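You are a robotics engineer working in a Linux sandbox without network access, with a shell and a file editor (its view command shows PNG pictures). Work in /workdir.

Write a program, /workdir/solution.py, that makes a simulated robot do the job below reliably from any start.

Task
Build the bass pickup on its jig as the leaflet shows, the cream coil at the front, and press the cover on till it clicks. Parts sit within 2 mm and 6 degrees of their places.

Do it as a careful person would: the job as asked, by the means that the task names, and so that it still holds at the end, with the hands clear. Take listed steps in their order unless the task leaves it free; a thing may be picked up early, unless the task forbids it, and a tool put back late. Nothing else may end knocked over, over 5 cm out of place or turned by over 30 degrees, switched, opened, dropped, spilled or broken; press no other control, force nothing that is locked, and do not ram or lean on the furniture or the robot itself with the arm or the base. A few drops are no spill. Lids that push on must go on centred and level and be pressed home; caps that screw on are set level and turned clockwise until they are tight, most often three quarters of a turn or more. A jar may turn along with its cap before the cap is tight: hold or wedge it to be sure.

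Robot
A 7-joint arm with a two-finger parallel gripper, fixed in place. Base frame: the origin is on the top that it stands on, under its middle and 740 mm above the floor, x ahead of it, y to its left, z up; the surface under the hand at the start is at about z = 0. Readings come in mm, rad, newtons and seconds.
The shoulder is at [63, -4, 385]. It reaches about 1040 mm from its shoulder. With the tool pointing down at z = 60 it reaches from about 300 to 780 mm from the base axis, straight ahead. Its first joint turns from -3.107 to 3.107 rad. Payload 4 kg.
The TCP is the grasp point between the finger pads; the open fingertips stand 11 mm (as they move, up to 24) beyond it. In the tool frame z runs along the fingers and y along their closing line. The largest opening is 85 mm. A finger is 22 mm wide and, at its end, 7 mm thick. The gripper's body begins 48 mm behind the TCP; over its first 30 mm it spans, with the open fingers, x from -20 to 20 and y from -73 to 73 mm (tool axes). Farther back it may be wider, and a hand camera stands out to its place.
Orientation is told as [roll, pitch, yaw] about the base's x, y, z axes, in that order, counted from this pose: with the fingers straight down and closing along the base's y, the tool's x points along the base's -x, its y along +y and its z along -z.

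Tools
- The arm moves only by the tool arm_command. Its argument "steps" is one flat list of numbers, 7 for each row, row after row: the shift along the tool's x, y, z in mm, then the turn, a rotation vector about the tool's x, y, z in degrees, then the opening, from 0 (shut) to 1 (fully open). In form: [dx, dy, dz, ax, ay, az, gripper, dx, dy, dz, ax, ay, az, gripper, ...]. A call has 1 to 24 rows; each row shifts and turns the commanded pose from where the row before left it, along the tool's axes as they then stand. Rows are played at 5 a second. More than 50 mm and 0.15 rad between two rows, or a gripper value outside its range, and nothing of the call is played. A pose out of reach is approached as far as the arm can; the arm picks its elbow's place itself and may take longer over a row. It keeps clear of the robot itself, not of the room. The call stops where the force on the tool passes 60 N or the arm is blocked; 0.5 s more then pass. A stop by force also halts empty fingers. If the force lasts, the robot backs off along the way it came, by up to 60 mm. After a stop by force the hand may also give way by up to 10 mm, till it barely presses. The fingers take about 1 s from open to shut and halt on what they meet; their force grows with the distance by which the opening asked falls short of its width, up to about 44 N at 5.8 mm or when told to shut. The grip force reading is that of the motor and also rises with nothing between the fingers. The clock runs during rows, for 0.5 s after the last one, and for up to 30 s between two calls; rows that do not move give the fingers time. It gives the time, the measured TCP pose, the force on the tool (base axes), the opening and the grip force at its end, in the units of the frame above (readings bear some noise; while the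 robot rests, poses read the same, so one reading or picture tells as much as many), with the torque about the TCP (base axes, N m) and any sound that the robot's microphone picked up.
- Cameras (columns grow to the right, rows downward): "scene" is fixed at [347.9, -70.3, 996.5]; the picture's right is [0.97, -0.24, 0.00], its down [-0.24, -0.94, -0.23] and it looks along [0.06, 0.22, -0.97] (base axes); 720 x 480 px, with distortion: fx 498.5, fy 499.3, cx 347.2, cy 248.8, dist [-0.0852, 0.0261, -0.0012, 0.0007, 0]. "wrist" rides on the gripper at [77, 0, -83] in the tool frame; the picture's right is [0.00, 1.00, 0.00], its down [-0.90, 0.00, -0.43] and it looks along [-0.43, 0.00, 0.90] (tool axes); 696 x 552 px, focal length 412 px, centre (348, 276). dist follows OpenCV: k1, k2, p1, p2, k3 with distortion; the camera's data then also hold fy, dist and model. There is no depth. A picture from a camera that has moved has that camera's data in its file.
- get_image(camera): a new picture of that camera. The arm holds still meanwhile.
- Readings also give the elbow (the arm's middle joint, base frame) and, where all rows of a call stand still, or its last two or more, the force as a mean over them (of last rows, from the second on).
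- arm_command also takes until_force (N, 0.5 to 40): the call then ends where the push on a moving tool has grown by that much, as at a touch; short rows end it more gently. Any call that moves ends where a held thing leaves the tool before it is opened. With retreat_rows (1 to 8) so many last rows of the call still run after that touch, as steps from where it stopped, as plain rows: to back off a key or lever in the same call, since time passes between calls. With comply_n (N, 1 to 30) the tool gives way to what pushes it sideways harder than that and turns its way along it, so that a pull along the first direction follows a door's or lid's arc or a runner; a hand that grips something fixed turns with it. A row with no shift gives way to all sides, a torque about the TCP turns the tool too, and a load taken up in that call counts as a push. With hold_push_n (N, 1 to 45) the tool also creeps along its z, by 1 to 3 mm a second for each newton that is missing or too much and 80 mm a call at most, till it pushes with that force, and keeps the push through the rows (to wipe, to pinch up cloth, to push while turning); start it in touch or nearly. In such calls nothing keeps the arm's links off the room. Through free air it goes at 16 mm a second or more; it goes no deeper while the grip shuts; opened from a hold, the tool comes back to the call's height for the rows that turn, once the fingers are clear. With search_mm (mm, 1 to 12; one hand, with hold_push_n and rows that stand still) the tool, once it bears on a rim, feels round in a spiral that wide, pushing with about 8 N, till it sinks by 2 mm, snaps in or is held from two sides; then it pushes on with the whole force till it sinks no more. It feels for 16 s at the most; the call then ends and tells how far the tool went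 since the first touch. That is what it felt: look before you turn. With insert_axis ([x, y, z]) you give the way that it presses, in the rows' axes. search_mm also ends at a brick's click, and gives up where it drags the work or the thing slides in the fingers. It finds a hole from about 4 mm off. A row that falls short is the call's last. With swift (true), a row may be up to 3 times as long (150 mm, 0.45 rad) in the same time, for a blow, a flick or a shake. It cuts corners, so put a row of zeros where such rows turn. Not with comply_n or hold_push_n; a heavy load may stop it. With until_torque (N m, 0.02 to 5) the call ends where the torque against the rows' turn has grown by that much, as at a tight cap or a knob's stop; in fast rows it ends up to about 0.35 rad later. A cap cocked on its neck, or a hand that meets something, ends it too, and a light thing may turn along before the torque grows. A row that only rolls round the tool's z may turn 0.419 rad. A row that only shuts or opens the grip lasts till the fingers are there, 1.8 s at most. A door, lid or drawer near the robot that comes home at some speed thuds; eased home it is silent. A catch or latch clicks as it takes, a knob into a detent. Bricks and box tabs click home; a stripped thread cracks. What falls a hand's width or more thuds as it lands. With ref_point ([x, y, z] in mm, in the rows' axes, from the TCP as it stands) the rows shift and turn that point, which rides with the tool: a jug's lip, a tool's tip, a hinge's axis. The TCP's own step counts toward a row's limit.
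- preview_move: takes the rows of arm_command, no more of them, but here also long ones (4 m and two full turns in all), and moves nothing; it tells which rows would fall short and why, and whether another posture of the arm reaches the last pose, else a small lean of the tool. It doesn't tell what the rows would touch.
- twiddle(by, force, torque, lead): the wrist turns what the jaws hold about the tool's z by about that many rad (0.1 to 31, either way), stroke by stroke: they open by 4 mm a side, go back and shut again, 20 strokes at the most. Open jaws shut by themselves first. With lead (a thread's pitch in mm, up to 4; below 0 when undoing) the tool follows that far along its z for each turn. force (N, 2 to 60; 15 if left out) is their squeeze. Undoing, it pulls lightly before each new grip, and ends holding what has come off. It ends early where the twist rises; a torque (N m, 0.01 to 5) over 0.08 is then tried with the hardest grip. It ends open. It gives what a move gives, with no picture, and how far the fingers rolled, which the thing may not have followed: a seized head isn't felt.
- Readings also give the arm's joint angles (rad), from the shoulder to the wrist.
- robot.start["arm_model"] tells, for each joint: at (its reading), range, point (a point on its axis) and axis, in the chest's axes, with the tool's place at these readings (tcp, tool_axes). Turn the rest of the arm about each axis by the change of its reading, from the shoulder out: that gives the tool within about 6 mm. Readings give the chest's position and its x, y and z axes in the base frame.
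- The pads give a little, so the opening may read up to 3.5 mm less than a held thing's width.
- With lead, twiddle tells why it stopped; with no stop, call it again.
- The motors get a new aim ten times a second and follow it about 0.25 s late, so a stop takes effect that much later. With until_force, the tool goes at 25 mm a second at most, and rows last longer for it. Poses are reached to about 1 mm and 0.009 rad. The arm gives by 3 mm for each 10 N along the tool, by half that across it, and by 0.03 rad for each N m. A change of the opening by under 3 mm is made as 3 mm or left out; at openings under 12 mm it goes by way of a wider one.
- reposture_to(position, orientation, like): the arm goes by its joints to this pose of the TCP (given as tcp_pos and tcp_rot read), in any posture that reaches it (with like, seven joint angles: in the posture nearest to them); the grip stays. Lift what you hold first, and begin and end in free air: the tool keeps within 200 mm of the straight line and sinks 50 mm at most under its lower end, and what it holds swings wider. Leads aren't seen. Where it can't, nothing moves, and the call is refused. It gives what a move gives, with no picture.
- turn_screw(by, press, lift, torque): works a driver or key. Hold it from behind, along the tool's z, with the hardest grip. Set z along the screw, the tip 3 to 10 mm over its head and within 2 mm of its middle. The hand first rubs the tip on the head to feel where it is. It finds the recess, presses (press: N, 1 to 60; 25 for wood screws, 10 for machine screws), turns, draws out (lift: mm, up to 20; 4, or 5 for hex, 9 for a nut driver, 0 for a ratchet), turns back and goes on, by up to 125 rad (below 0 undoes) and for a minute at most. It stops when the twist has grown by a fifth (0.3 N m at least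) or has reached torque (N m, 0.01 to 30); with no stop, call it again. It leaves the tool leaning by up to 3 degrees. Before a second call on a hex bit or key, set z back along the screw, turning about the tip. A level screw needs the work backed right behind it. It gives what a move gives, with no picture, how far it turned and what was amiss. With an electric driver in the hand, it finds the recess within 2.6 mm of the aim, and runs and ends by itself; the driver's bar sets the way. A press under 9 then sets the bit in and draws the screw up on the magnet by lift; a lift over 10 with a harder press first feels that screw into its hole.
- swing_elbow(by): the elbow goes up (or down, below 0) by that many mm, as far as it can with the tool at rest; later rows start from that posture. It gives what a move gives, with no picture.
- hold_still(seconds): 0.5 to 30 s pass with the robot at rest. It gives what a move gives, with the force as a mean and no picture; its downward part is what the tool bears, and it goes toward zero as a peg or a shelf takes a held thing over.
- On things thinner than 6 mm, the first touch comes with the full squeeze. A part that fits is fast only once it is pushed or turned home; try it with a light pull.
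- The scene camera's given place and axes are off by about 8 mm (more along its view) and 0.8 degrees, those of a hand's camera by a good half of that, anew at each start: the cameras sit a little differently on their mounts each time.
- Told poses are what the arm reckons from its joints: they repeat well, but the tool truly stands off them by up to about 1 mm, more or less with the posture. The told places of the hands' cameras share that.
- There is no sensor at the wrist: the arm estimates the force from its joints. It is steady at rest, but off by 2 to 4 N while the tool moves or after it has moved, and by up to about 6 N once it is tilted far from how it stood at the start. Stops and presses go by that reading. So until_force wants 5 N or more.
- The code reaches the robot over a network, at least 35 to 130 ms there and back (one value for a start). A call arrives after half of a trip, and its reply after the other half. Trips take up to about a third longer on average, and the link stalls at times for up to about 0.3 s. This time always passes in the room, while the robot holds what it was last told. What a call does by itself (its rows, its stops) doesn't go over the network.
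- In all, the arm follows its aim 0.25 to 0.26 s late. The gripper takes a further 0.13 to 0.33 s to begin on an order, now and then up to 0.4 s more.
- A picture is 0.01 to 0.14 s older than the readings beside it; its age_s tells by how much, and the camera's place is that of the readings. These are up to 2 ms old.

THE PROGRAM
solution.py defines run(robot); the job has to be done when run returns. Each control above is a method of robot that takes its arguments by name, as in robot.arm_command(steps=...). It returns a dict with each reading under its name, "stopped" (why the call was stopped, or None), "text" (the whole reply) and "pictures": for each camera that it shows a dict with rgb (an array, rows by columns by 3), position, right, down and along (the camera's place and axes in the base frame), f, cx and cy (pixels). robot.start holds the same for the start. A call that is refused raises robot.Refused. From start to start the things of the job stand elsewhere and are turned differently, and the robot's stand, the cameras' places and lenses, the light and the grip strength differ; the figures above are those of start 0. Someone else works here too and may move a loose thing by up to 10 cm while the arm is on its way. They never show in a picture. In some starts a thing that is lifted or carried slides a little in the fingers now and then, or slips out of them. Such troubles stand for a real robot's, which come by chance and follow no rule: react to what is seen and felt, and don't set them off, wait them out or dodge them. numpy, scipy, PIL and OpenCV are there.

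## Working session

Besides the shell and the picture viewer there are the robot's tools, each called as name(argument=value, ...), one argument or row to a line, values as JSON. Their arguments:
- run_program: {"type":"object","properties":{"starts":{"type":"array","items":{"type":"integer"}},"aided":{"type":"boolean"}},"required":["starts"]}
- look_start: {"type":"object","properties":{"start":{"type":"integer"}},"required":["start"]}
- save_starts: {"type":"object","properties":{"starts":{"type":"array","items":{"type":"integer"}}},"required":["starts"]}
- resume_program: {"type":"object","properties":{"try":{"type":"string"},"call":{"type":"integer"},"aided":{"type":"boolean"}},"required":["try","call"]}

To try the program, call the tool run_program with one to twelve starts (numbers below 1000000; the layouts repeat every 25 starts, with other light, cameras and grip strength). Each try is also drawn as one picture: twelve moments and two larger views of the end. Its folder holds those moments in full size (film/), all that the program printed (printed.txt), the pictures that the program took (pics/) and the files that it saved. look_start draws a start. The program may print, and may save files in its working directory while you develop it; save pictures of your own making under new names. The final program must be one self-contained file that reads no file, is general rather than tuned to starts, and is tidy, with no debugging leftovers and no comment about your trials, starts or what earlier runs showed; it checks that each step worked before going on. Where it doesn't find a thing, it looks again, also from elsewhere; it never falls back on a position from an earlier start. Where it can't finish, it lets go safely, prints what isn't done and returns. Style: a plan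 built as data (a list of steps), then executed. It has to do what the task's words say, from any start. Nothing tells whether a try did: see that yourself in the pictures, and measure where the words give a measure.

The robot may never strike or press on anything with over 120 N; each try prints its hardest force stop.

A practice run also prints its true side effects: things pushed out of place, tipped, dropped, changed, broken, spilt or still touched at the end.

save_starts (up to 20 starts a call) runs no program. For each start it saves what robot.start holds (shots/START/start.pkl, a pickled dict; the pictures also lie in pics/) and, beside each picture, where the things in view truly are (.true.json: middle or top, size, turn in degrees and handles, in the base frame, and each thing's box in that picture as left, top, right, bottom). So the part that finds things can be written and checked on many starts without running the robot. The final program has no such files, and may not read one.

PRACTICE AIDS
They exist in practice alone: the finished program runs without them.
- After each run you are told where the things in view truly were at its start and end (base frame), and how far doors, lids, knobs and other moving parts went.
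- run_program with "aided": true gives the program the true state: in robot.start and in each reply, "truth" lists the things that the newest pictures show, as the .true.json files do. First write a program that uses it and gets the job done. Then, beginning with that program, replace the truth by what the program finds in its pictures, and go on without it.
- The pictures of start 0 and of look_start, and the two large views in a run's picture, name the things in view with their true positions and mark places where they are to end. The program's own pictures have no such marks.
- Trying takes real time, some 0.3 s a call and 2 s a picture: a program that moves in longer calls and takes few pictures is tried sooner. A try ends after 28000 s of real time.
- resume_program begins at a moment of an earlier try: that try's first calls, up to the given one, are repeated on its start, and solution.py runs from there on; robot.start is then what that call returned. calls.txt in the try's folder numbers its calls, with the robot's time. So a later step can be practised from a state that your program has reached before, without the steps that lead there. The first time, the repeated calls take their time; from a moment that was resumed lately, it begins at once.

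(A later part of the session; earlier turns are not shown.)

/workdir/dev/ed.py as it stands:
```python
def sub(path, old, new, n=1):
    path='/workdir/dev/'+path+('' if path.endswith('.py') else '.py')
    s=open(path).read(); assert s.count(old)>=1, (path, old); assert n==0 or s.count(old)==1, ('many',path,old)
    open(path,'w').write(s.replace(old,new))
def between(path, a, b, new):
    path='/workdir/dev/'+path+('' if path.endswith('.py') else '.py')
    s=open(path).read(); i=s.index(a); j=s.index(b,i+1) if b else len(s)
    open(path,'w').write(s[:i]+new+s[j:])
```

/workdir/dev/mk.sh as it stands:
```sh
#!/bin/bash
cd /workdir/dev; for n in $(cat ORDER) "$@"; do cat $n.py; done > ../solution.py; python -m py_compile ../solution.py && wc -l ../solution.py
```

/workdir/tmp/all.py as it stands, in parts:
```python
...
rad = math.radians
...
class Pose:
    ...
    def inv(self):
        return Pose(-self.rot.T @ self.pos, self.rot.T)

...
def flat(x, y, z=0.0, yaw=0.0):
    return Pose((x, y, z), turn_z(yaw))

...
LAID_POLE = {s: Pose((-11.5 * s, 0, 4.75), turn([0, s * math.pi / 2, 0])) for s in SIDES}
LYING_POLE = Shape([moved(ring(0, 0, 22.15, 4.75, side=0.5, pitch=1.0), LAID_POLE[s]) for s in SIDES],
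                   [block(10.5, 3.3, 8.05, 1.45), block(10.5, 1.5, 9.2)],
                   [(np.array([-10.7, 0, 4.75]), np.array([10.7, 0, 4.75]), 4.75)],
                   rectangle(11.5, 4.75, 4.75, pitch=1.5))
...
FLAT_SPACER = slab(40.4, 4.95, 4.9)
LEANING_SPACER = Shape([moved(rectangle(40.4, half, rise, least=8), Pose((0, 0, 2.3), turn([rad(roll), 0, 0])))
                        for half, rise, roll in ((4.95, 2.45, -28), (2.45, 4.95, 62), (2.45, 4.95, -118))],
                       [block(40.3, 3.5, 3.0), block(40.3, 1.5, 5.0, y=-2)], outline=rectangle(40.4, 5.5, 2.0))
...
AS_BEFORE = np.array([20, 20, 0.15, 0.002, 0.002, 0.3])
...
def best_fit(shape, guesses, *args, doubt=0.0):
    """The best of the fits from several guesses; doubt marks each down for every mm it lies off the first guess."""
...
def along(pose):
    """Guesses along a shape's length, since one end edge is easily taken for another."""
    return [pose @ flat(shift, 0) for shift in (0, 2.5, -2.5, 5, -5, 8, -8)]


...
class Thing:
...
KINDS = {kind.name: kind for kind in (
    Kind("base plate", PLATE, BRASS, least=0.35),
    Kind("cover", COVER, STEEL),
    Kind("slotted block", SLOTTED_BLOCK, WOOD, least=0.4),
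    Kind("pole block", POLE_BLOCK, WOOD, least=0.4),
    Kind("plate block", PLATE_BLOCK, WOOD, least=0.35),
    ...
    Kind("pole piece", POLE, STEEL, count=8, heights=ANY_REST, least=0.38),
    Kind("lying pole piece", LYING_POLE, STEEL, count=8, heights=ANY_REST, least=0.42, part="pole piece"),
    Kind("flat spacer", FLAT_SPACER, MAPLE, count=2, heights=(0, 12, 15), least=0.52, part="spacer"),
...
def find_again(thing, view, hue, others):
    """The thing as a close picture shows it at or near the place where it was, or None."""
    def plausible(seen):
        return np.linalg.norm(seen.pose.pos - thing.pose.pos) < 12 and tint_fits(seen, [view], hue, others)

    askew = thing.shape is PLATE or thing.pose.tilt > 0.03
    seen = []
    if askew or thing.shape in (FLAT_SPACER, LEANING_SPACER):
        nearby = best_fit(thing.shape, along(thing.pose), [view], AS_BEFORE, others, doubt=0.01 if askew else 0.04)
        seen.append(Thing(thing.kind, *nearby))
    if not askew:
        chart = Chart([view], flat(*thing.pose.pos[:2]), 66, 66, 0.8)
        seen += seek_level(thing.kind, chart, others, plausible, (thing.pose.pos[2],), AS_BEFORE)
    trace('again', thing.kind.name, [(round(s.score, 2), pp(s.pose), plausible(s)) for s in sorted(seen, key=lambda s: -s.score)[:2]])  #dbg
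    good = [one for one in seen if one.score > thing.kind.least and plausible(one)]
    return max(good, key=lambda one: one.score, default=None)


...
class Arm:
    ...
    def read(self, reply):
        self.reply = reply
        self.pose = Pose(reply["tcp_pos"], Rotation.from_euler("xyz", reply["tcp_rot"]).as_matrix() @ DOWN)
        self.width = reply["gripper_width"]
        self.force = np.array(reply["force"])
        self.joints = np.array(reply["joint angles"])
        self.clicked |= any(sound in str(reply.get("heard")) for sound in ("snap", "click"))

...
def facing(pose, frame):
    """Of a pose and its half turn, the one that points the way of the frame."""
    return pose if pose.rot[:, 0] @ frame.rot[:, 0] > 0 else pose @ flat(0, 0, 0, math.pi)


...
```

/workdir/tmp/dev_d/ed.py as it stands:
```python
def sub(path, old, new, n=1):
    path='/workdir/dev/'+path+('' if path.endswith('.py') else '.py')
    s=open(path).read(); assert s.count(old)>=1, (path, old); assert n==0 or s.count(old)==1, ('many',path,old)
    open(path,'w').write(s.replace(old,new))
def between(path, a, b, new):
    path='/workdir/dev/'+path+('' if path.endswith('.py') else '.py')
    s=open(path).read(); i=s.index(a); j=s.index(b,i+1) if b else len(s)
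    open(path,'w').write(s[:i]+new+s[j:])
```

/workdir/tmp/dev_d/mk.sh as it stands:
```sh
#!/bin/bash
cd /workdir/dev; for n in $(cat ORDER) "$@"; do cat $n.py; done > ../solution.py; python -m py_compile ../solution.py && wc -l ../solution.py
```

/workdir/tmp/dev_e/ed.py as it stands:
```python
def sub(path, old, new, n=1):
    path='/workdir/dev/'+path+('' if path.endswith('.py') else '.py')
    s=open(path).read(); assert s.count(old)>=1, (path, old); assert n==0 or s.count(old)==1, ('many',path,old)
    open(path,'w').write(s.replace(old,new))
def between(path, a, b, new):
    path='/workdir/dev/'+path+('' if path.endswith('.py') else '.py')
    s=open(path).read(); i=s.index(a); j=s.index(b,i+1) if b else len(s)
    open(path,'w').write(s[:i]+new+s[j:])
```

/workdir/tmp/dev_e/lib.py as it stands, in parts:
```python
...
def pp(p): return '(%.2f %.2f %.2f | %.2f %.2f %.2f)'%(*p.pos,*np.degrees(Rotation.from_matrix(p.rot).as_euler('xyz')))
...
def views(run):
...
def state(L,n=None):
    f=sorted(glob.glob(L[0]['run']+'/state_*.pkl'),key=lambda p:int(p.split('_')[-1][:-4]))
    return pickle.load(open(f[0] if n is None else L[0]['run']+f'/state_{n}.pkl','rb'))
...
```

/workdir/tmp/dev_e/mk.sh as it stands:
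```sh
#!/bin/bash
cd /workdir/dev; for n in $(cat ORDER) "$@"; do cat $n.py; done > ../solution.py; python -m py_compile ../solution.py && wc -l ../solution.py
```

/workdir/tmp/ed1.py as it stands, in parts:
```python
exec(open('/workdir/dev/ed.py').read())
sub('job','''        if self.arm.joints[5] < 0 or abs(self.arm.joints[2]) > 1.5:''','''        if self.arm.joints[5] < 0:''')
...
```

```bash
cd /workdir && ls -t tmp | head -10 && cat dev/lib.py | head -90 && cat $(ls -t tmp/*.py | head -1)
```

```text
a.png
all.py
v.py
v2.py
st2.py
st.py
chk.py
dev_e
final_e.py
ed1.py
import pickle,sys,time,json,glob,os
MODS=open('/workdir/dev/ORDER').read().split()
exec(compile(''.join(open(f'/workdir/dev/{n}.py').read() for n in MODS),'/workdir/tmp/all.py','exec'))
open('/workdir/tmp/all.py','w').write(''.join(open(f'/workdir/dev/{n}.py').read() for n in MODS))
np.set_printoptions(precision=2,suppress=True,linewidth=170)
def trace(*a): print(*a)
def overlay(view,items,zoom=2,pad=25,gamma=1,full=False):
    pts=[];
    for sh,pose in items:
        p,t=sh.seen_from(pose.inv()(view.camera.pos)); p=pose(p); pts.append(view.project(p[view.shows(p)]))
    uv=np.vstack(pts) if pts else np.zeros((0,2))
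    if full or not len(uv): lo=np.array([0,0]); hi=np.array([696,552])
    else: lo=np.maximum(uv.min(0)-pad,0).astype(int); hi=(uv.max(0)+pad).astype(int)
    im=cv2.resize(view.rgb[lo[1]:hi[1],lo[0]:hi[0],::-1],None,fx=zoom,fy=zoom,interpolation=cv2.INTER_CUBIC)
    im=(255*(im/255.)**gamma).astype(np.uint8)
    for u in (uv-lo+.5)*zoom-.5: cv2.circle(im,tuple(np.round(u*16).astype(int)),14 if zoom>1.5 else 8,(255,0,255),-1,cv2.LINE_AA,4)
    return im
def sheet(ims,cols,out='/workdir/tmp/a.png'):
    h=max(i.shape[0] for i in ims);w=max(i.shape[1] for i in ims)
    ims=[cv2.copyMakeBorder(i,0,h-i.shape[0],0,w-i.shape[1],0) for i in ims]
    while len(ims)%cols: ims.append(np.zeros_like(ims[0]))
    cv2.imwrite(out,np.vstack([np.hstack(ims[i:i+cols]) for i in range(0,len(ims),cols)]))
def pp(p): return '(%.2f %.2f %.2f | %.2f %.2f %.2f)'%(*p.pos,*np.degrees(Rotation.from_matrix(p.rot).as_euler('xyz')))
def tool_of(r): return Pose(r["tcp_pos"], Rotation.from_euler("xyz", r["tcp_rot"]).as_matrix() @ DOWN)
def views(run):
    run=f'/workdir/runs/{run}' if os.path.isdir(f'/workdir/runs/{run}') else glob.glob(f'/workdir/runs/{run}*')[0]
    L=pickle.load(open(run+'/log.pkl','rb')); m=Pose(*L[-1]['mount'])
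    old=np.linalg.norm(m.pos)<50
    V=[View(l['pic'],tool_of(l['reply']),CAMERA@m if old else m,l['reply']['gripper_width']) for l in L]
    if old:
        g=pickle.load(open(sorted(glob.glob(run+'/state_*.pkl'))[0],'rb'))['jig']
        jig,m,sc=calibrate(Pose(*g),CAMERA@m,[v for v in V[:19] if v.shows(g[0][None])[0]])
        for v in V: v.camera=v.tool@m
        L[0]['jig']=jig; L[0]['score']=sc
    else: L[0]['jig']=Pose(*pickle.load(open(sorted(glob.glob(run+'/state_*.pkl'))[0],'rb'))['jig'])
    L[0]['run']=run; L[0]['mount']=m
    return V,L
def state(L,n=None):
    f=sorted(glob.glob(L[0]['run']+'/state_*.pkl'),key=lambda p:int(p.split('_')[-1][:-4]))
    return pickle.load(open(f[0] if n is None else L[0]['run']+f'/state_{n}.pkl','rb'))
def crop(view,pos,half=60,zoom=3,gamma=1,items=()):
    c=view.project(np.array(pos,float)); lo=np.clip(c-half,0,[696-2*half,552-2*half]).astype(int); hi=lo+2*half
    im=cv2.resize(view.rgb[lo[1]:hi[1],lo[0]:hi[0],::-1],None,fx=zoom,fy=zoom,interpolation=cv2.INTER_CUBIC)
    im=(255*(im/255.)**gamma).astype(np.uint8)
    for sh,pose in items:
        p,t=sh.seen_from(pose.inv()(view.camera.pos))
        for u in (view.project(pose(p))-lo+.5)*zoom-.5: cv2.circle(im,tuple(np.round(u*16).astype(int)),12,(255,0,255),-1,cv2.LINE_AA,4)
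    return im
def truth(l,*names): return [(t['name'],t['centre'],t.get('turn'),t.get('size')) for t in l['truth'] or [] if any(n in t['name'] for n in names)]
def P6(x,y,z,a,b,c): return Pose((x,y,z),Rotation.from_euler('xyz',[a,b,c],degrees=True).as_matrix())
def offline(L,n=None):
    """a Builder without robot, from checkpoint n"""
    s=state(L,n); b=Builder.__new__(Builder); b.bench=Bench(); P=lambda p: None if p is None else Pose(*p)
    T=lambda ts:[Thing(KINDS.get(n) or Kind("jig",JIG,WOOD),P(p)) for n,p in ts]
    b.bench.jig,b.bench.leaflet,b.bench.hue=P(s['jig']),P(s['leaflet']),s['hue']; b.bench.leaflet_half=222; b.empty_spots=[]; b.troubled_spots=[]; b.perches={}
    b.bench.loose,b.bench.built=T(s['loose']),T(s['built'])
    d=L[0]['jig']@b.bench.built[0].pose.inv()
    for t in b.bench.things: t.pose=d@t.pose
    b.bench.jig=flat(*L[0]['jig'].pos,L[0]['jig'].yaw)
    b.fitted=dict(zip(PLAN,b.bench.built[1:]))
    return b,PLAN[s['step']],s
def events(L,word):
    pic=ck=None
    for line in open(L[0]['run']+'/trace.txt'):
        if line.startswith('  pic'): pic=int(line.split()[1])
        if line.startswith('  ckpt'): ck=int(line.split()[1])
        if line.startswith(word): yield pic,ck,line.strip()
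def plain_views(run,jig):
    """views of a run without log: told cameras, calibrated on the jig"""
    V={}
    for f in sorted(glob.glob(f'/workdir/runs/{run}/pics/*wrist.png')):
        n=int(f.split('/')[-1].split('_')[0]); pic=json.load(open(f[:-3]+'json')); pic['rgb']=cv2.imread(f)[...,::-1].copy()
        V[n]=View(pic,camera_of(pic)@CAMERA.inv(),CAMERA,85.)
    first=[v for v in list(V.values())[1:20] if v.shows(jig.pos[None])[0]]
    jig,m,sc=calibrate(jig,CAMERA,first); remount(V.values(),m); print('cal',pp(jig),sc)
    b=Builder.__new__(Builder); b.bench=bench=Bench(); b.empty_spots=[]; b.troubled_spots=[]; b.perches={}; b.fitted={}
    vs=list(V.values())[1:20]
    ground = jig(np.mgrid[-250:300:10, -150:170:10, 0:1].reshape(3, -1).T)
    bench.hue = np.median(vs[0].tints_at(ground[vs[0].shows(ground)][None])[0], 0)[:2]
    feet = Chart(vs[:3], flat(*jig((30, 215, 0))[:2], 0, jig.yaw), 200, 70, 1.5).search(LEAFLET_FOOT, yaws=120)
    bench.jig, bench.leaflet = flat(*jig.pos,jig.yaw), facing(feet[0][1], jig)
    bench.built=[Thing(Kind("jig", JIG, WOOD), jig)]; bench.centre_leaflet(vs)
    return V,b
import contextlib
import copy
import functools
import itertools
import math
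from collections import namedtuple

import cv2
import numpy as np
from scipy import fft, ndimage
from scipy.spatial.transform import Rotation

rad = math.radians
UP = np.array([0.0, 0.0, 1.0])
DOWN = np.diag([-1.0, 1.0, -1.0])
SIDES = (1, -1)
QUARTERS = [(s, t) for s in SIDES for t in SIDES]


def turn(vector):
    return Rotation.from_rotvec(vector).as_matrix()


def turn_z(angle):
    return turn([0.0, 0.0, angle])


def rotvec(matrix):
    return Rotation.from_matrix(matrix).as_rotvec()


def unit(vector):
    return vector / np.maximum(np.linalg.norm(vector, axis=-1, keepdims=True), 1e-9)


def wrap(angle, period=2 * math.pi):
    return (angle + period / 2) % period - period / 2


class Pose:
    """A rigid frame: `a @ b` chains frames, `a(points)` maps points out of the frame."""

    def __init__(self, pos=(0, 0, 0), rot=None):
        self.pos = np.array(pos, float)
        self.rot = np.eye(3) if rot is None else np.array(rot, float)

    def __matmul__(self, other):
        return Pose(self(other.pos), self.rot @ other.rot)

    def __call__(self, points):
        return np.asarray(points, float) @ self.rot.T + self.pos

    def inv(self):
        return Pose(-self.rot.T @ self.pos, self.rot.T)

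    def shifted(self, shift):
        return Pose(self.pos + shift, self.rot)

    def raised(self, height):
        return self.shifted(UP * height)

    def nudged(self, step):
        return Pose(self.pos + step[:3], turn(step[3:]) @ self.rot)

    @property
    def yaw(self):
        return math.atan2(self.rot[1, 0], self.rot[0, 0])

    @property
    def tilt(self):
        return math.acos(min(1.0, abs(self.rot[2, 2])))


def flat(x, y, z=0.0, yaw=0.0):
    return Pose((x, y, z), turn_z(yaw))

import pickle, time  #dbg
LOG = []  #dbg
def trace(*a):  #dbg
    with open('trace.txt', 'a') as f: print(*a, file=f)  #dbg
def pp(p): return '(%.2f %.2f %.2f | %.2f %.2f %.2f)' % (*p.pos, *np.degrees(Rotation.from_matrix(p.rot).as_euler('xyz')))  #dbg
np.set_printoptions(precision=2, suppress=True, linewidth=200)  #dbg
class Spy:  #dbg
    def __init__(self, robot): self.robot, self.n, self.start, self.Refused = robot, 0, robot.start, robot.Refused  #dbg
    def __getattr__(self, name):  #dbg
        def call(**k):  #dbg
            r = getattr(self.robot, name)(**k); self.n += 1  #dbg
            extra = [l for l in r['text'].split('\n') if l.split(':')[0] not in r or l.startswith('sound')] if name != 'get_image' else []  #dbg
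            if r.get('heard'): trace('   heard', self.n, r['heard'])  #dbg
            if extra or (r['stopped'] and 'as much as was asked' not in r['stopped']): trace('   !', self.n, r.get('time'), r['stopped'], [l for l in extra if l != r['stopped']], {a: b for a, b in r.items() if 'search' in a or 'sound' in a})  #dbg
            return r  #dbg
        return call  #dbg
def checkpoint(b, step, tool=None):  #dbg
    P = lambda p: None if p is None else (p.pos, p.rot)  #dbg
    T = lambda ts: [(t.kind.name, P(t.pose)) for t in ts if t]  #dbg
    g = getattr(b, 'grasp', None)  #dbg
    pickle.dump(dict(jig=P(b.bench.jig), leaflet=P(b.bench.leaflet), hue=b.bench.hue, mount=P(b.arm.mount), aim=P(b.arm.aim), opening=b.arm.opening, loose=T(b.bench.loose), built=T(b.bench.built), held=T([b.held]), grasp=g and (P(g.tool), P(g.held), g.kind.name, *g[3:]), step=PLAN.index(step), tool=P(tool)), open('state_%d.pkl' % b.robot.n, 'wb'))  #dbg
    trace('  ckpt', b.robot.n)  #dbg


# ---------------------------------------------------------------- the arm's build

AXIS = np.array([60.0, 0.0])
SHOULDER_HEIGHT, UPPER_ARM, FOREARM, HAND = 385.0, 420.8, 314.4, 309.5
WRIST_SPAN = (256.0, 727.0)
WRIST_BENT, SWING = 0.22, 2.6
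FULL_OPENING, NARROW, EMPTY = 85.0, 12.5, 0.5
CAMERA = Pose((77.0, 0.0, -83.0), np.array([[0, 1, 0], [-0.9024, 0, -0.4309], [-0.4309, 0, 0.9024]]).T)


def block(hx, hy, top, foot=0.0, x=0.0, y=0.0):
    """A box as its low and high corner."""
    return (x - hx, y - hy, foot), (x + hx, y + hy, top)


def corners_of(boxes):
    return np.array([[(x, y, z) for x in box[:, 0] for y in box[:, 1] for z in box[:, 2]] for box in np.array(boxes)])


def skin_of(boxes, pitch):
    """Points on the faces of boxes, at most a pitch apart."""
    points = []
    for low, high in np.array(boxes, float):
        axes = [np.linspace(a, b, math.ceil(abs(b - a) / pitch) + 1) for a, b in zip(low, high)]
        grid = np.stack(np.meshgrid(*axes), -1)
        points.append(grid[((grid == low) | (grid == high)).any(-1)])
    return np.vstack(points)


def inside(boxes, points, margin=0.0):
    return ((points > boxes[:, :1] - margin) & (points < boxes[:, 1:] + margin)).all(2).any(0)


def tip_reach(width):
    """How far the fingertips stand beyond the TCP at this opening."""
    return 24.0 - 57.2 + math.sqrt(57.2 ** 2 - (width / 2 - 6) ** 2)


def finger_boxes(width):
    half, tip = width / 2, tip_reach(width)
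    return np.array([box for side in (1, -1) for box in (
        block(11, 3.5, tip, tip - 38, y=side * (half + 3.5)),
        block(7.5, 3.5, tip - 3, tip - 45, y=side * (half + 10.5)),
        block(20, 10, tip - 38, tip - 56, y=side * (half + 11)),
        block(20, 25, tip - 50, -75, y=side * (half + 26)))])


@functools.lru_cache(None)
def finger_skin(width, opening):
    """Points round the space that the ends of the fingers sweep as they shut from an opening to a width."""
    half, sweep, tip = width / 2, (opening - width) / 4, tip_reach(width)
    return skin_of([box for side in SIDES for box in (
        block(11, 3.5 + sweep, tip, tip - 38, y=side * (half + 3.5 + sweep)),
        block(7.5, 3, tip - 4, tip - 38, y=side * (opening / 2 + 10)))], 3.0)


@functools.lru_cache(None)
def hand_skin(opening):
    """Points round the hand behind its fingers: linkage, body, wrist and camera."""
    return skin_of([block(20, 38 + 0.41 * opening, -25, -78), block(32, 40, -52, -78), block(42, 45, -78, -HAND),
                    block(20, 20, -66, -115, x=80), block(45, 48, -140, -185, x=40)], 16.0)


STAND_BOXES = np.array([block(101, 169, 104, 73, x=21, y=48), block(28, 28, 700, 104, x=-15, y=165),
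                        block(48, 48, 400, 0, x=60)])


def azimuth(pos):
    return math.atan2(pos[1] - AXIS[1], pos[0] - AXIS[0])


def polar(pose):
    """A tool pose as azimuth, radius, height, lean (two numbers) and twist about the first joint."""
    bearing = azimuth(pose.pos)
    local = turn_z(-bearing) @ pose.rot @ DOWN
    lean = unit(np.cross(UP, local[:, 2])) * math.acos(min(1.0, local[2, 2]))
    twist = Pose(rot=turn(-lean) @ local).yaw % (2 * math.pi) - 2 * math.pi
    return np.array([bearing, np.linalg.norm(pose.pos[:2] - AXIS), pose.pos[2], lean[0], lean[1], twist])


def winding(tool):
    """How far the last joint stands from the middle of its range at this tool pose."""
    return abs(polar(tool)[5] + math.pi)


def from_polar(bearing, radius, z, lean_x, lean_y, twist):
    return Pose((AXIS[0] + radius * math.cos(bearing), AXIS[1] + radius * math.sin(bearing), z),
                turn_z(bearing) @ turn([lean_x, lean_y, 0]) @ turn_z(twist) @ DOWN)


def posture(pose):
    """The joint angles, elbow up, for a tool pose; None out of reach, at a joint's end or near a wrist flip."""
    wrist = pose((0, 0, -HAND))
    out, up = np.linalg.norm(wrist[:2] - AXIS), wrist[2] - SHOULDER_HEIGHT
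    span = math.hypot(out, up)
    if not WRIST_SPAN[0] < span < WRIST_SPAN[1] or out < 150 or abs(azimuth(wrist)) > SWING:
        return None
    elbow = math.acos((span ** 2 - UPPER_ARM ** 2 - FOREARM ** 2) / (2 * UPPER_ARM * FOREARM))
    shoulder = math.atan2(out, up) - math.acos((UPPER_ARM ** 2 + span ** 2 - FOREARM ** 2) / (2 * UPPER_ARM * span))
    hand = turn([0, -shoulder - elbow, 0]) @ turn_z(-azimuth(wrist)) @ pose.rot
    if hand[0, 2] < WRIST_BENT or hand[2, 2] < math.cos(1.95):
        return None
    swivel = math.atan2(hand[1, 2], hand[0, 2])
    hand = turn_z(-swivel) @ hand
    roll = wrap(math.pi - math.atan2(hand[1, 0], hand[1, 1]))
    return np.array([azimuth(wrist), shoulder, 0.0, elbow, -swivel, math.acos(hand[2, 2]), roll])


# ---------------------------------------------------------------- outlines

def stroke(a, b, facing=UP, pitch=2.5, least=1):
    """Edge samples along a straight line; each row is point, tangent and the side it is seen from."""
    a, b = np.array(a, float), np.array(b, float)
    n = max(least, int(np.linalg.norm(b - a) / pitch) - 1)
    s = (np.arange(n)[:, None] + 1) / (n + 1)
    return np.hstack([a + (b - a) * s, np.tile(np.r_[unit(b - a), facing], (n, 1))])


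def ring(x, y, z, radius, start=0.0, sweep=2 * math.pi, side=0, pitch=2.0):
    """Edge samples along a level arc, seen from above (side 0), from outside (side 1) or from in between."""
    n = max(10, int(abs(sweep) * radius / pitch))
    t = start + sweep * (np.arange(n) + 0.5) / n
    out = np.stack([np.cos(t), np.sin(t), 0 * t], 1)
    return np.hstack([[x, y, z] + radius * out, np.cross(UP, out), unit(side * out + (1 - side) * UP)])


def rectangle(hx, hy, z, side=0, x=0.0, y=0.0, pitch=2.5, least=1):
    corners = [(x + hx, y - hy, z), (x + hx, y + hy, z), (x - hx, y + hy, z), (x - hx, y - hy, z)]
    outward = [(1, 0, 0), (0, 1, 0), (-1, 0, 0), (0, -1, 0)]
    return np.vstack([stroke(a, b, np.multiply(out, side) if side else UP, pitch, least)
                      for a, b, out in zip(corners, corners[1:] + corners[:1], outward)])
< truncated lines 325-1718 >
...--- fitting

    def sighted(self, thing, view, in_view):
        """Where one picture shows a built thing, and how well; the jig in that picture takes out the camera's error."""
        bench, jig = self.bench, self.bench.built[0]
        seen = fit(JIG, jig.pose, [view], REGISTERED, [*bench.besides(jig), in_view])[0]
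        pose, score = fit(thing.shape, seen @ jig.pose.inv() @ thing.pose, [view], SETTLED,
                          [*bench.besides(thing), in_view], (4, 2.5, 1.5))
        trace('  base', (seen.pos - jig.pose.pos), pp(thing.pose.inv() @ pose), '%.2f' % score)  #dbg
        return pose, score

    def seat_of(self, step, view=None, in_view=None):
        """Where the part of this step belongs: as reckoned, or as a picture shows it, with one more thing in view."""
        base = next(thing for thing in self.bench.built if thing.kind.name == step.base)
        return (base.pose if view is None else self.sighted(base, view, in_view)[0]) @ step.seat

    def tool_for(self, seat):
        """The tool pose that puts the held part on its seat, the best way round."""
        ways = 12 if self.held.shape is POLE else 2
        tools = [seat @ flat(0, 0, 0, 2 * math.pi * k / ways) @ self.held.pose.inv() for k in range(ways)]
        return min(tools, key=lambda tool: (
            [not self.bench.allows(pose, self.grasp.width) for pose in [tool] + lifted(tool)], winding(tool)))

    def aim_at(self, step):
        """Hovers over the seat and measures the held part and its seat in one picture; gives the seat."""
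        self.arm.clicked = False
        seat = self.seat_of(step)
        self.jolted = True
        self.unchecked.add(step)
        self.perches[step.part] = (seat.pos[2], seat.pos[2] + step.entry)
        self.travel(self.tool_for(seat).raised(step.entry + 8))
        view = self.measure_held()
        if not self.holds_firmly():
            raise Setback(f"the {step.part} has shifted in the fingers")
        seat = self.seat_of(step, view, Thing(self.held.kind, view.tool @ self.held.pose))
        checkpoint(self, step)  #dbg
        return seat

    def enter(self, step, tool, slack, force):
        """Lowers the held part with a light force; where it meets an edge, lifts it and tries a little to the side."""
        arm = self.arm
        height = step.entry + 3.0
        lucky = self.lucky_nudges.get(step.part, (0, 0))
        for nudge in [lucky] + [nudge for nudge in NUDGES if nudge != lucky]:
            shifted = tool.shifted(flat(0, 0, 0, tool.yaw)((*nudge, 0)))
            arm.glide(line(arm.aim, shifted.raised(height)))
            bottom = arm.aim.raised((step.let_go or -3.5) - height)
            entered = arm.aim.raised(max(-6.0, bottom.pos[2] - arm.aim.pos[2] + 1.5))
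            arm.feel(line(arm.aim, entered, 1.5) + line(entered, bottom, 3.0), force)
            height = arm.pose.pos[2] - tool.pos[2]
            trace('  peck', nudge, arm.pose.pos - tool.pos, arm.force)  #dbg
            if not self.holds_firmly():
                break
            if height < step.let_go + slack:
                self.lucky_nudges[step.part] = nudge
                return
            height += 2.5
        self.give_up_hold()

    def give_up_hold(self):
        """A part that does not go in is put down, and taken anew after a look at the work."""
        raise Setback(f"the {self.held.kind.part} does not go in", self.bench.jig.pos)

    def lower(self, step, seat):
        self.enter(step, self.tool_for(seat), 1.6, 9 if self.held.shape is PLATE else 7)
        return self.let_go(4.5)

    def tuck_in(self, step, seat):
        """Dips one corner of the held strip into its channel, slides it to the walls and levels it there."""
        tool, half = self.tool_for(seat), self.held.shape.boxes[0, 1]
        end = math.copysign(1, seat.inv()(tool.pos)[0])
        side = math.copysign(1, step.seat.pos[1])
        corner = seat @ flat(end * half[0], side * half[1])
        roll = math.atan(1.6 / (2 * half[1] - 0.5)) if half[1] > 3 else rad(16)
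        poses = [corner @ Pose((end * x, side * y, z), turn([-side * roll * rolled, end * rad(2.5) * pitched, 0]))
                 @ corner.inv() @ tool for x, y, z, rolled, pitched in TUCK]
        self.arm.glide(line(self.arm.aim, poses[0].raised(3)) + poses[:1])
        self.arm.move(through(poses, 2.0) + poses[-1:])
        trace('  tucked', self.arm.pose.pos - tool.pos, self.arm.force)  #dbg
        if self.arm.pose.pos[2] - tool.pos[2] > 2.2:
            self.give_up_hold()
        return self.let_go(4.5)

    def snap_on(self, step, seat):
        """Pushes the cover down till it clicks; if it slides in the grip first, the fingertips press on its rim."""
        arm, tool = self.arm, self.tool_for(seat)
        self.enter(step, tool, 2.2, 7)
        for _ in range(9):
            if not arm.clicked and arm.pose.pos[2] > tool.pos[2] - 1.5:
                arm.move([arm.aim.raised(-2)] * 2)
                trace('  push', arm.pose.pos - tool.pos, arm.force)  #dbg
        thing = self.let_go(4.5)
        if not arm.clicked:
            self.press(seat.raised(TOP), RIM_OPENING, 42)
        return thing

    def press(self, top, opening, force):
        """Presses on a face with the fingertips till the force is there or it clicks; tells how high it was felt."""
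        arm = self.arm
        tool = min((top @ flat(0, 0, tip_reach(opening), yaw) @ Pose(rot=DOWN) for yaw in (0, math.pi)), key=winding)
        self.travel(tool.raised(16), [opening])
        arm.feel(line(arm.aim, tool.raised(-3), 1.5), 7)
        for _ in range(2 + force // 5):
            arm.move([arm.aim.raised(-2.5)] * 2)
            trace('  press', arm.pose.pos - tool.pos, arm.force)  #dbg
            if arm.clicked or arm.force[2] > force:
                break
        felt = arm.pose.pos[2] - tool.pos[2]
        arm.move([*line(arm.aim, tool.raised(40), 10.0), FULL_OPENING])
        return felt

    def look_at_work(self, across):
        """A slanting picture of the work from beside the jig or from its end."""
        frames = [self.bench.jig @ flat(0, 0, 95, rad(yaw + 90 * across)) for yaw in (0, 180)]
        self.travel(min((frame @ Pose((-40, 0, 0), DOWN) for frame in frames), key=winding))
        return self.arm.look()

    def plate_shows(self, step, view):
        """Whether the plate, once fitted, still shows on its pins."""
        newest = Thing(KINDS[step.part], self.seat_of(step))
        return step is PLAN[0] or self.sighted(self.bench.built[1], view, newest)[1] > 0.39

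    def is_seated(self, step, view, leeway=2.0):
        """Whether the picture shows the part of this step down on its seat."""
        kind = KINDS[step.part]
        seat = self.seat_of(step, view, Thing(kind, self.seat_of(step)))
        upright = kind.shape is POLE
        guesses = [seat @ Pose((0, 0, rise), turn([0, pitch * rise / 40, 0])) for rise in (0, 1.5, 3, 6)
                   for pitch in ((0, 1, -1) if 0 < rise < 6 and not upright else (0,))]
        slack = IN_HOLE if upright else ON_SEAT
        others = [thing for thing in self.bench.built if thing is not self.fitted.get(step)]
        pose, score = best_fit(kind.shape, guesses, [view], slack, others, (4, 2.5, 1.5), doubt=0.01)
        foot = corners_of(kind.shape.boxes[:1])[0, ::2]
        off = seat.inv()(pose(foot)) - foot
        trace('  seated', pp(seat.inv() @ pose), '%.2f' % score, np.abs(off).max(0))  #dbg
        down = (off < (1.8, 1.5, 1.5)).all() and (off > (-1.8, -1.5, -2.5)).all()
        return down and score > (0.25 if upright else 0.5) and self.plate_shows(step, view) \
            and tint_fits(Thing(kind, pose), [view], self.bench.hue, others, leeway)

    def inspect(self, step):
        """Tells whether the part sits, by its click or by a picture from one of two sides; gives the pictures too."""
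        views, seated = [], self.arm.clicked and step.way == "snap_on"
        for across in (True, False):
            if not seated:
                views.append(self.look_at_work(across))
                seated = step.way != "snap_on" and self.is_seated(step, views[-1])
        self.unchecked.discard(step)
        return seated, views

    def fell_into_place(self, step):
        """Whether a part has found its seat by itself: one that is listed there, or was over the work and is missed."""
        bench = self.bench
        parts = [thing for thing in bench.loose if thing.kind.part == step.part]
        there = [thing for thing in parts if np.linalg.norm(thing.pose.pos - self.seat_of(step).pos) < 4]
        missed = step in self.unchecked and len(parts) < sum(later.part == step.part for later in self.steps_left)
        if self.held or not (there or missed):
            return False
        seated = self.arm.clicked if step.way == "snap_on" else \
            all(self.is_seated(step, self.look_at_work(across), 1.2) for across in (True, False))
        self.unchecked.discard(step)
        bench.loose = [thing for thing in bench.loose if not (seated and thing in there)]
        return seated

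    def unfit(self, steps):
        """Counts the parts of these steps as loose again, to be sought on the work too."""
        for step in steps:
            thing = self.fitted.pop(step)
            self.bench.built.remove(thing)
            self.perches[step.part] = (thing.pose.pos[2], thing.pose.pos[2] + step.entry)

    def check_plate(self, step, views):
        """Counts all the work as loose again if the plate has left its pins."""
        if not any(self.plate_shows(step, view) for view in views):
            self.unfit(list(self.fitted))
            raise Setback("the base plate has left its pins", self.bench.jig.pos)

    def has_left(self, step, view):
        """Whether a picture has a free sight of a fitted part's seat, and does not show the part there."""
        thing = self.fitted[step]
        free = in_sight(view, thing.pose(top_points(thing.shape)), self.bench.besides(thing)).mean() > 0.6
        return free and not self.is_seated(step, view)

    def recheck_strips(self):
        """After a mishap over the work, checks that the strips are still in their channels, unless coils hide them."""
        strips = [step for step in self.fitted if step.way == "tuck_in"]
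        if strips and any(KINDS[step.part].shape is COIL for step in self.steps_left):
            views = [self.look_at_work(across) for across in (True, False)]
            gone = [step for step in strips if all(self.has_left(step, view) for view in views)]
            if gone:
                self.check_plate(gone[0], views)
                self.unfit(gone)
                raise Setback(f"the {gone[0].part} has left its channel", self.bench.jig.pos)
        self.jolted = False

    def take_back(self, step, thing, views):
        """Counts a part that does not sit as loose again."""
        bench = self.bench
        self.check_plate(step, views)
        guesses = along(thing.pose) + along(self.seat_of(step))
        thing.pose, thing.score = best_fit(thing.shape, guesses, views, ANYHOW, bench.things)
        trace('  astray', pp(self.seat_of(step).inv() @ thing.pose), '%.2f' % thing.score)  #dbg
        if thing.score < 0.45 or step.part == "spacer":
            self.unchecked.add(step)
            raise Setback(f"the {step.part} is not on its seat", bench.jig.pos)
        bench.loose.append(thing)
        raise Setback(f"the {step.part} does not sit right")

    # ---- working through the plan

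    @property
    def steps_left(self):
        return [step for step in PLAN if step not in self.fitted]

    def do_next_step(self):
        step = self.steps_left[0]
        if self.jolted and self.held is None:
            self.recheck_strips()
        if not self.fell_into_place(step):
            self.fetch(step.part)
            thing = getattr(self, step.way)(step, self.aim_at(step))
            seated, views = self.inspect(step)
            if not seated and thing.shape is POLE:
                self.press(self.seat_of(step).raised(TOP), 0.0, 8)
                seated, views = self.inspect(step)
            if not seated:
                self.take_back(step, thing, views)
        self.fitted[step] = Thing(KINDS[step.part], self.seat_of(step))
        self.bench.built.append(self.fitted[step])
        self.perches.pop(step.part, None)
        self.jolted = False
        trace('DONE', step.text, self.arm.reply['time'], 'call', self.robot.n)  #dbg

    def attempt(self, action):
        """Tells whether an action went through."""
        try:
            action()
        except Setback as setback:
            trace('SETBACK', setback)  #dbg
            self.amiss = self.amiss if setback.place is None else setback.place
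        except (self.robot.Refused, np.linalg.LinAlgError):
            import traceback; trace('SETBACK refused', traceback.format_exc()[-300:])  #dbg
            self.arm.aim = self.arm.pose
        else:
            return True
        return False

    def persist(self, action):
        """Tries an action till it works; tells whether it did."""
        for _ in range(TRIES):
            if self.attempt(action):
                return True
            if not self.attempt(self.recover):
                self.attempt(self.recover)
        return False

    def withdraw(self):
        """Leaves nothing in the fingers and lifts the hand clear."""
        if self.held is not None:
            self.set_aside()
        self.arm.move(line(self.arm.aim, self.arm.aim.raised(max(0.0, 200.0 - self.arm.aim.pos[2]))))


def is_among(pos, spots):
    return any(np.linalg.norm(pos - spot) < 4 for spot in spots)


def find_leaflet(views, jig):
    """A frame on the line of the leaflet's foot, behind the jig."""
    feet = Chart(views, flat(*jig((30, 215, 0))[:2], 0, jig.yaw), 200, 70, 1.5).search(LEAFLET_FOOT, yaws=360)
    if not feet:
        raise Setback("the leaflet is not in sight")
    return facing(feet[0][1], jig)


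def print_on(view, jig, side):
    """How much print shows on the strip of the jig's board on one side of its block."""
    points = jig(np.mgrid[30:42:1.0, -48:48:0.7, 11.4:12].reshape(3, 12, -1).T[..., [1, 0, 2]] * (1, side, 1))
    return np.abs(np.diff(view.tints_at(points)[..., 2], axis=0)).mean()


def run(robot):
    robot = Spy(robot)  #dbg
    builder = Builder(robot)
    if builder.persist(builder.learn_bench):
        for _ in range(3 * len(PLAN)):
            if not builder.steps_left or not builder.persist(builder.do_next_step):
                break
    builder.persist(builder.withdraw)
    left = [step.text for step in builder.steps_left]
    print("Not done: " + "; ".join(left) if left else "The pickup is built.")
run_ = run  #dbg
def run(robot):  #dbg
    try: run_(robot)  #dbg
    except Exception:  #dbg
        import traceback; trace(traceback.format_exc()); print('CRASH')  #dbg
    pickle.dump(LOG, open('log.pkl', 'wb'))  #dbg
```

```bash
cd /workdir && wc -l tmp/v.py tmp/v2.py && head -40 tmp/v.py && head -40 tmp/v2.py
```

```text
  12 tmp/v.py
  14 tmp/v2.py
  26 total
exec(open('/workdir/dev/lib.py').read())
ims=[]
def model(side): return Shape([moved(ring(0, 0, 22.15, 4.75, side=side, pitch=1.0), LAID_POLE[s]) for s in SIDES],LYING_POLE.boxes,LYING_POLE.rods,LYING_POLE.outline)
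C=[('067_start777752',[(63,(50,-400.3,.1,-91.4)),(69,(52.8,-397.7,0,-81.6)),(75,(58.1,-394.6,0,-76.6)),(93,(61.5,-391.4,0,-68)),(61,(161.5,-290.5,0,89))]),('067_start511227',[(63,(49.5,-419.6,-.6,-91.4)),(61,(162,-290.5,0,89))]),('066_start295',[(77,(389.9,-319.9,0,75.9)),(75,(493,-297.3,0,35))]),('067_start302',[(69,(50,-419.5,0.1,-91.4)),(67,(162,-290.5,0,89))]),('066_start288',[(76,(643.4,-176.7,0,-76.8))])]
for run,cs in C:
    V,L=views(run)
    for k,p in cs:
        g=flat(*p[:3],rad(p[3]))
        r=[best_fit(model(s),along(g),[V[k]],AS_BEFORE,(),doubt=.04) for s in (0.5,0.8,1.0)]
        print(run,k,[(pp(g.inv()@a),round(s,2)) for a,s in r])
        ims.append(crop(V[k],g((0,0,4.7)),half=45,zoom=3,gamma=.8,items=[(model(1.0),r[2][0])]))
sheet(ims,4)
exec(open('/workdir/dev/lib.py').read())
import re
for run in sorted(glob.glob('runs/06[067]_*/log.pkl')+glob.glob('runs/059_*/log.pkl')):
    T=open(run[:-7]+'trace.txt').read().split('\n')
    if not any(l.startswith('again lying') for l in T): continue
    V,L=views(run.split('/')[1])
    for k,l in enumerate(T):
        if l.startswith('  pic'): pic=int(l.split()[1])
        if l.startswith('again lying'):
            view=V[pic]
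            # the pose believed: under the tool's axis
            tool=view.tool@flat(0,0,55)
            nxt=next(m for m in T[k:] if m.startswith(('SETBACK','aside','  ckpt')))
            print(run[5:20],pic,re.sub(r'np.float64|np.|0.00 ','',l[22:])[:120],'->',nxt[:30])
```

```bash
cd /workdir && cat > tmp/ed2.py <<'E'
exec(open('/workdir/dev/ed.py').read())
sub('find','''    if askew or thing.shape in (FLAT_SPACER, LEANING_SPACER):
        nearby = best_fit(thing.shape, along(thing.pose), [view], AS_BEFORE, others, doubt=0.01 if askew else 0.04)
        seen.append(Thing(thing.kind, *nearby))
''','''    if askew or thing.shape in (FLAT_SPACER, LEANING_SPACER, LYING_POLE):
        pose, score = best_fit(thing.shape, along(thing.pose), [view], AS_BEFORE, others, doubt=0.01 if askew else 0.04)
        seen.append(Thing(thing.kind, pose, score + 0.12 * (thing.shape is LYING_POLE)))
''')
sub('shapes','side=0.5, pitch=1.0), LAID','side=0.8, pitch=1.0), LAID') if False else None
sub('job','''        down = (off < (1.8, 1.5, 1.5)).all() and (off > (-1.8, -1.5, -2.5)).all()
''','''        down = (np.abs(off) < (1.8, 1.5, 1.5)).all() and off is not None
''') if False else None
E
python tmp/ed2.py && cat > tmp/v3.py <<'E'
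exec(open('/workdir/dev/lib.py').read())
def trace(*a): pass
C=[('067_start777752',[(63,(50,-400.3,.1,-91.4)),(69,(52.8,-397.7,0,-81.6)),(75,(58.1,-394.6,0,-76.6)),(93,(61.5,-391.4,0,-68)),(61,(161.5,-290.5,0,89))]),('067_start511227',[(63,(49.5,-419.6,-.6,-91.4)),(61,(162,-290.5,0,89))]),('066_start295',[(77,(389.9,-319.9,0,75.9)),(75,(493,-297.3,0,35))]),('067_start302',[(69,(50,-419.5,0.1,-91.4)),(67,(162,-290.5,0,89))]),('066_start288',[(76,(643.4,-176.7,0,-76.8))])]
for run,cs in C:
    V,L=views(run); hue=state(L)['hue']
    for k,p in cs:
        g=flat(*p[:3],rad(p[3]))
        out=[]
        for d in ((0,0),(0,25),(0,-25),(40,0)):
            h=g@flat(*d)
            s=find_again(Thing(KINDS['lying pole piece'],h),V[k],hue,[])
            out.append(None if s is None else (pp(h.inv()@facing(s.pose,h)).replace('0.00 ',''),round(float(s.score),2)))
        print(run,k,out)
E
python tmp/v3.py
```

```text
067_start777752 63 [('(2.36 0.03 -| --4.93)', 0.58), None, None, None]
067_start777752 69 [('(0.26 0.25 | --1.12)', 0.6), None, None, None]
067_start777752 75 [('(-5.26 -0.28 | 4.51)', 0.58), None, None, None]
067_start777752 93 [('(-2.01 0.26 | -1.76)', 0.58), None, None, None]
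067_start777752 61 [('(2.01 1.01 -| --2.65)', 0.56), None, None, None]
067_start511227 63 [('(3.70 0.38 | --6.02)', 0.52), None, None, None]
067_start511227 61 [('(-1.86 1.39 -| --3.02)', 0.56), None, None, None]
066_start295 77 [('(0.34 -0.20 | ---0.45)', 0.62), None, None, None]
066_start295 75 [('(0.05 | -0.01)', 0.68), None, None, None]
067_start302 69 [('(3.00 0.18 0.01 | --0.03)', 0.55), None, None, None]
067_start302 67 [('(-1.02 -1.73 | --5.98)', 0.57), None, None, None]
066_start288 76 [('(1.54 0.31 -| --1.48)', 0.63), None, None, None]
```

```bash
cd /workdir && cat tmp/st2.py | head -30; grep -h "^  seated" runs/06[67]*/trace.txt | wc -l
```

```text
import glob,re,collections,numpy as np
D=collections.defaultdict(list)
for f in sorted(glob.glob('runs/0[456]*/trace.txt')):
    if int(f[5:8])<45: continue
    L=[l.rstrip() for l in open(f)]
    for k,l in enumerate(L):
        if l.startswith('DONE') and 'cover' not in l:
            seg=[]
            for m in L[k-1:k-9:-1]:
                if m.startswith('  seated'): seg.append(m)
                elif not m.startswith(('  pic','  base')): break
            if seg:
                v=[float(x) for x in re.findall(r'-?\d+\.\d*',seg[0])]
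                D[l.split()[1],len(seg)].append((v[-1]*np.sign(v[2]),v[6]))
for k,v in sorted(D.items()):
    v=np.array(v); print(k,len(v),np.round(np.percentile(v[:,0],[0,1,5,50,95,99,100]),2),'score',np.percentile(v[:,1],[0,5,50]))
347
```

```bash
cd /workdir && python tmp/st2.py
```

```text
('base', 1) 92 [0.24 0.34 0.4  0.65 0.83 0.99 1.03] score [0.61  0.62  0.755]
('black', 1) 91 [-0.45 -0.34 -0.26  0.29  0.61  0.83  1.06] score [0.28  0.675 0.8  ]
('black', 2) 1 [0.51 0.51 0.51 0.51 0.51 0.51 0.51] score [0.75 0.75 0.75]
('ceramic', 1) 91 [-1.   -0.92 -0.84 -0.58 -0.08  0.19  0.31] score [0.76 0.83 0.88]
('cream', 1) 91 [-0.38 -0.34 -0.27  0.22  0.52  0.64  0.69] score [0.68 0.72 0.87]
('pole', 1) 712 [-1.35 -0.42 -0.3   0.04  0.51  0.81  1.34] score [0.37 0.5  0.63]
('pole', 2) 1 [0.52 0.52 0.52 0.52 0.52 0.52 0.52] score [0.59 0.59 0.59]
('spacer', 1) 185 [-0.86 -0.78 -0.62 -0.23  0.39  0.7   0.93] score [0.65  0.722 0.87 ]
('spacer', 2) 1 [-2.17 -2.17 -2.17 -2.17 -2.17 -2.17 -2.17] score [0.87 0.87 0.87]
```

```bash
cd /workdir && cat > tmp/ed2.py <<'E'
exec(open('/workdir/dev/ed.py').read())
sub('job','''        down = (off < (1.8, 1.5, 1.5)).all() and (off > (-1.8, -1.5, -2.5)).all()
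''','''        down = (np.abs(off) < (1.8, 1.5, 1.5)).all()
''')
E
python tmp/ed2.py && diff -r dev tmp/dev_e | head -30; dev/mk.sh && python -c "import ast;ast.parse(open('solution.py').read())"
```

```text
diff -r dev/find.py tmp/dev_e/find.py
210,212c210,212
<     if askew or thing.shape in (FLAT_SPACER, LEANING_SPACER, LYING_POLE):
<         pose, score = best_fit(thing.shape, along(thing.pose), [view], AS_BEFORE, others, doubt=0.01 if askew else 0.04)
<         seen.append(Thing(thing.kind, pose, score + 0.12 * (thing.shape is LYING_POLE)))
---
>     if askew or thing.shape in (FLAT_SPACER, LEANING_SPACER):
>         nearby = best_fit(thing.shape, along(thing.pose), [view], AS_BEFORE, others, doubt=0.01 if askew else 0.04)
>         seen.append(Thing(thing.kind, *nearby))
diff -r dev/job.py tmp/dev_e/job.py
480c480
<         down = (np.abs(off) < (1.8, 1.5, 1.5)).all()
---
>         down = (off < (1.8, 1.5, 1.5)).all() and (off > (-1.8, -1.5, -2.5)).all()
1920 ../solution.py
```

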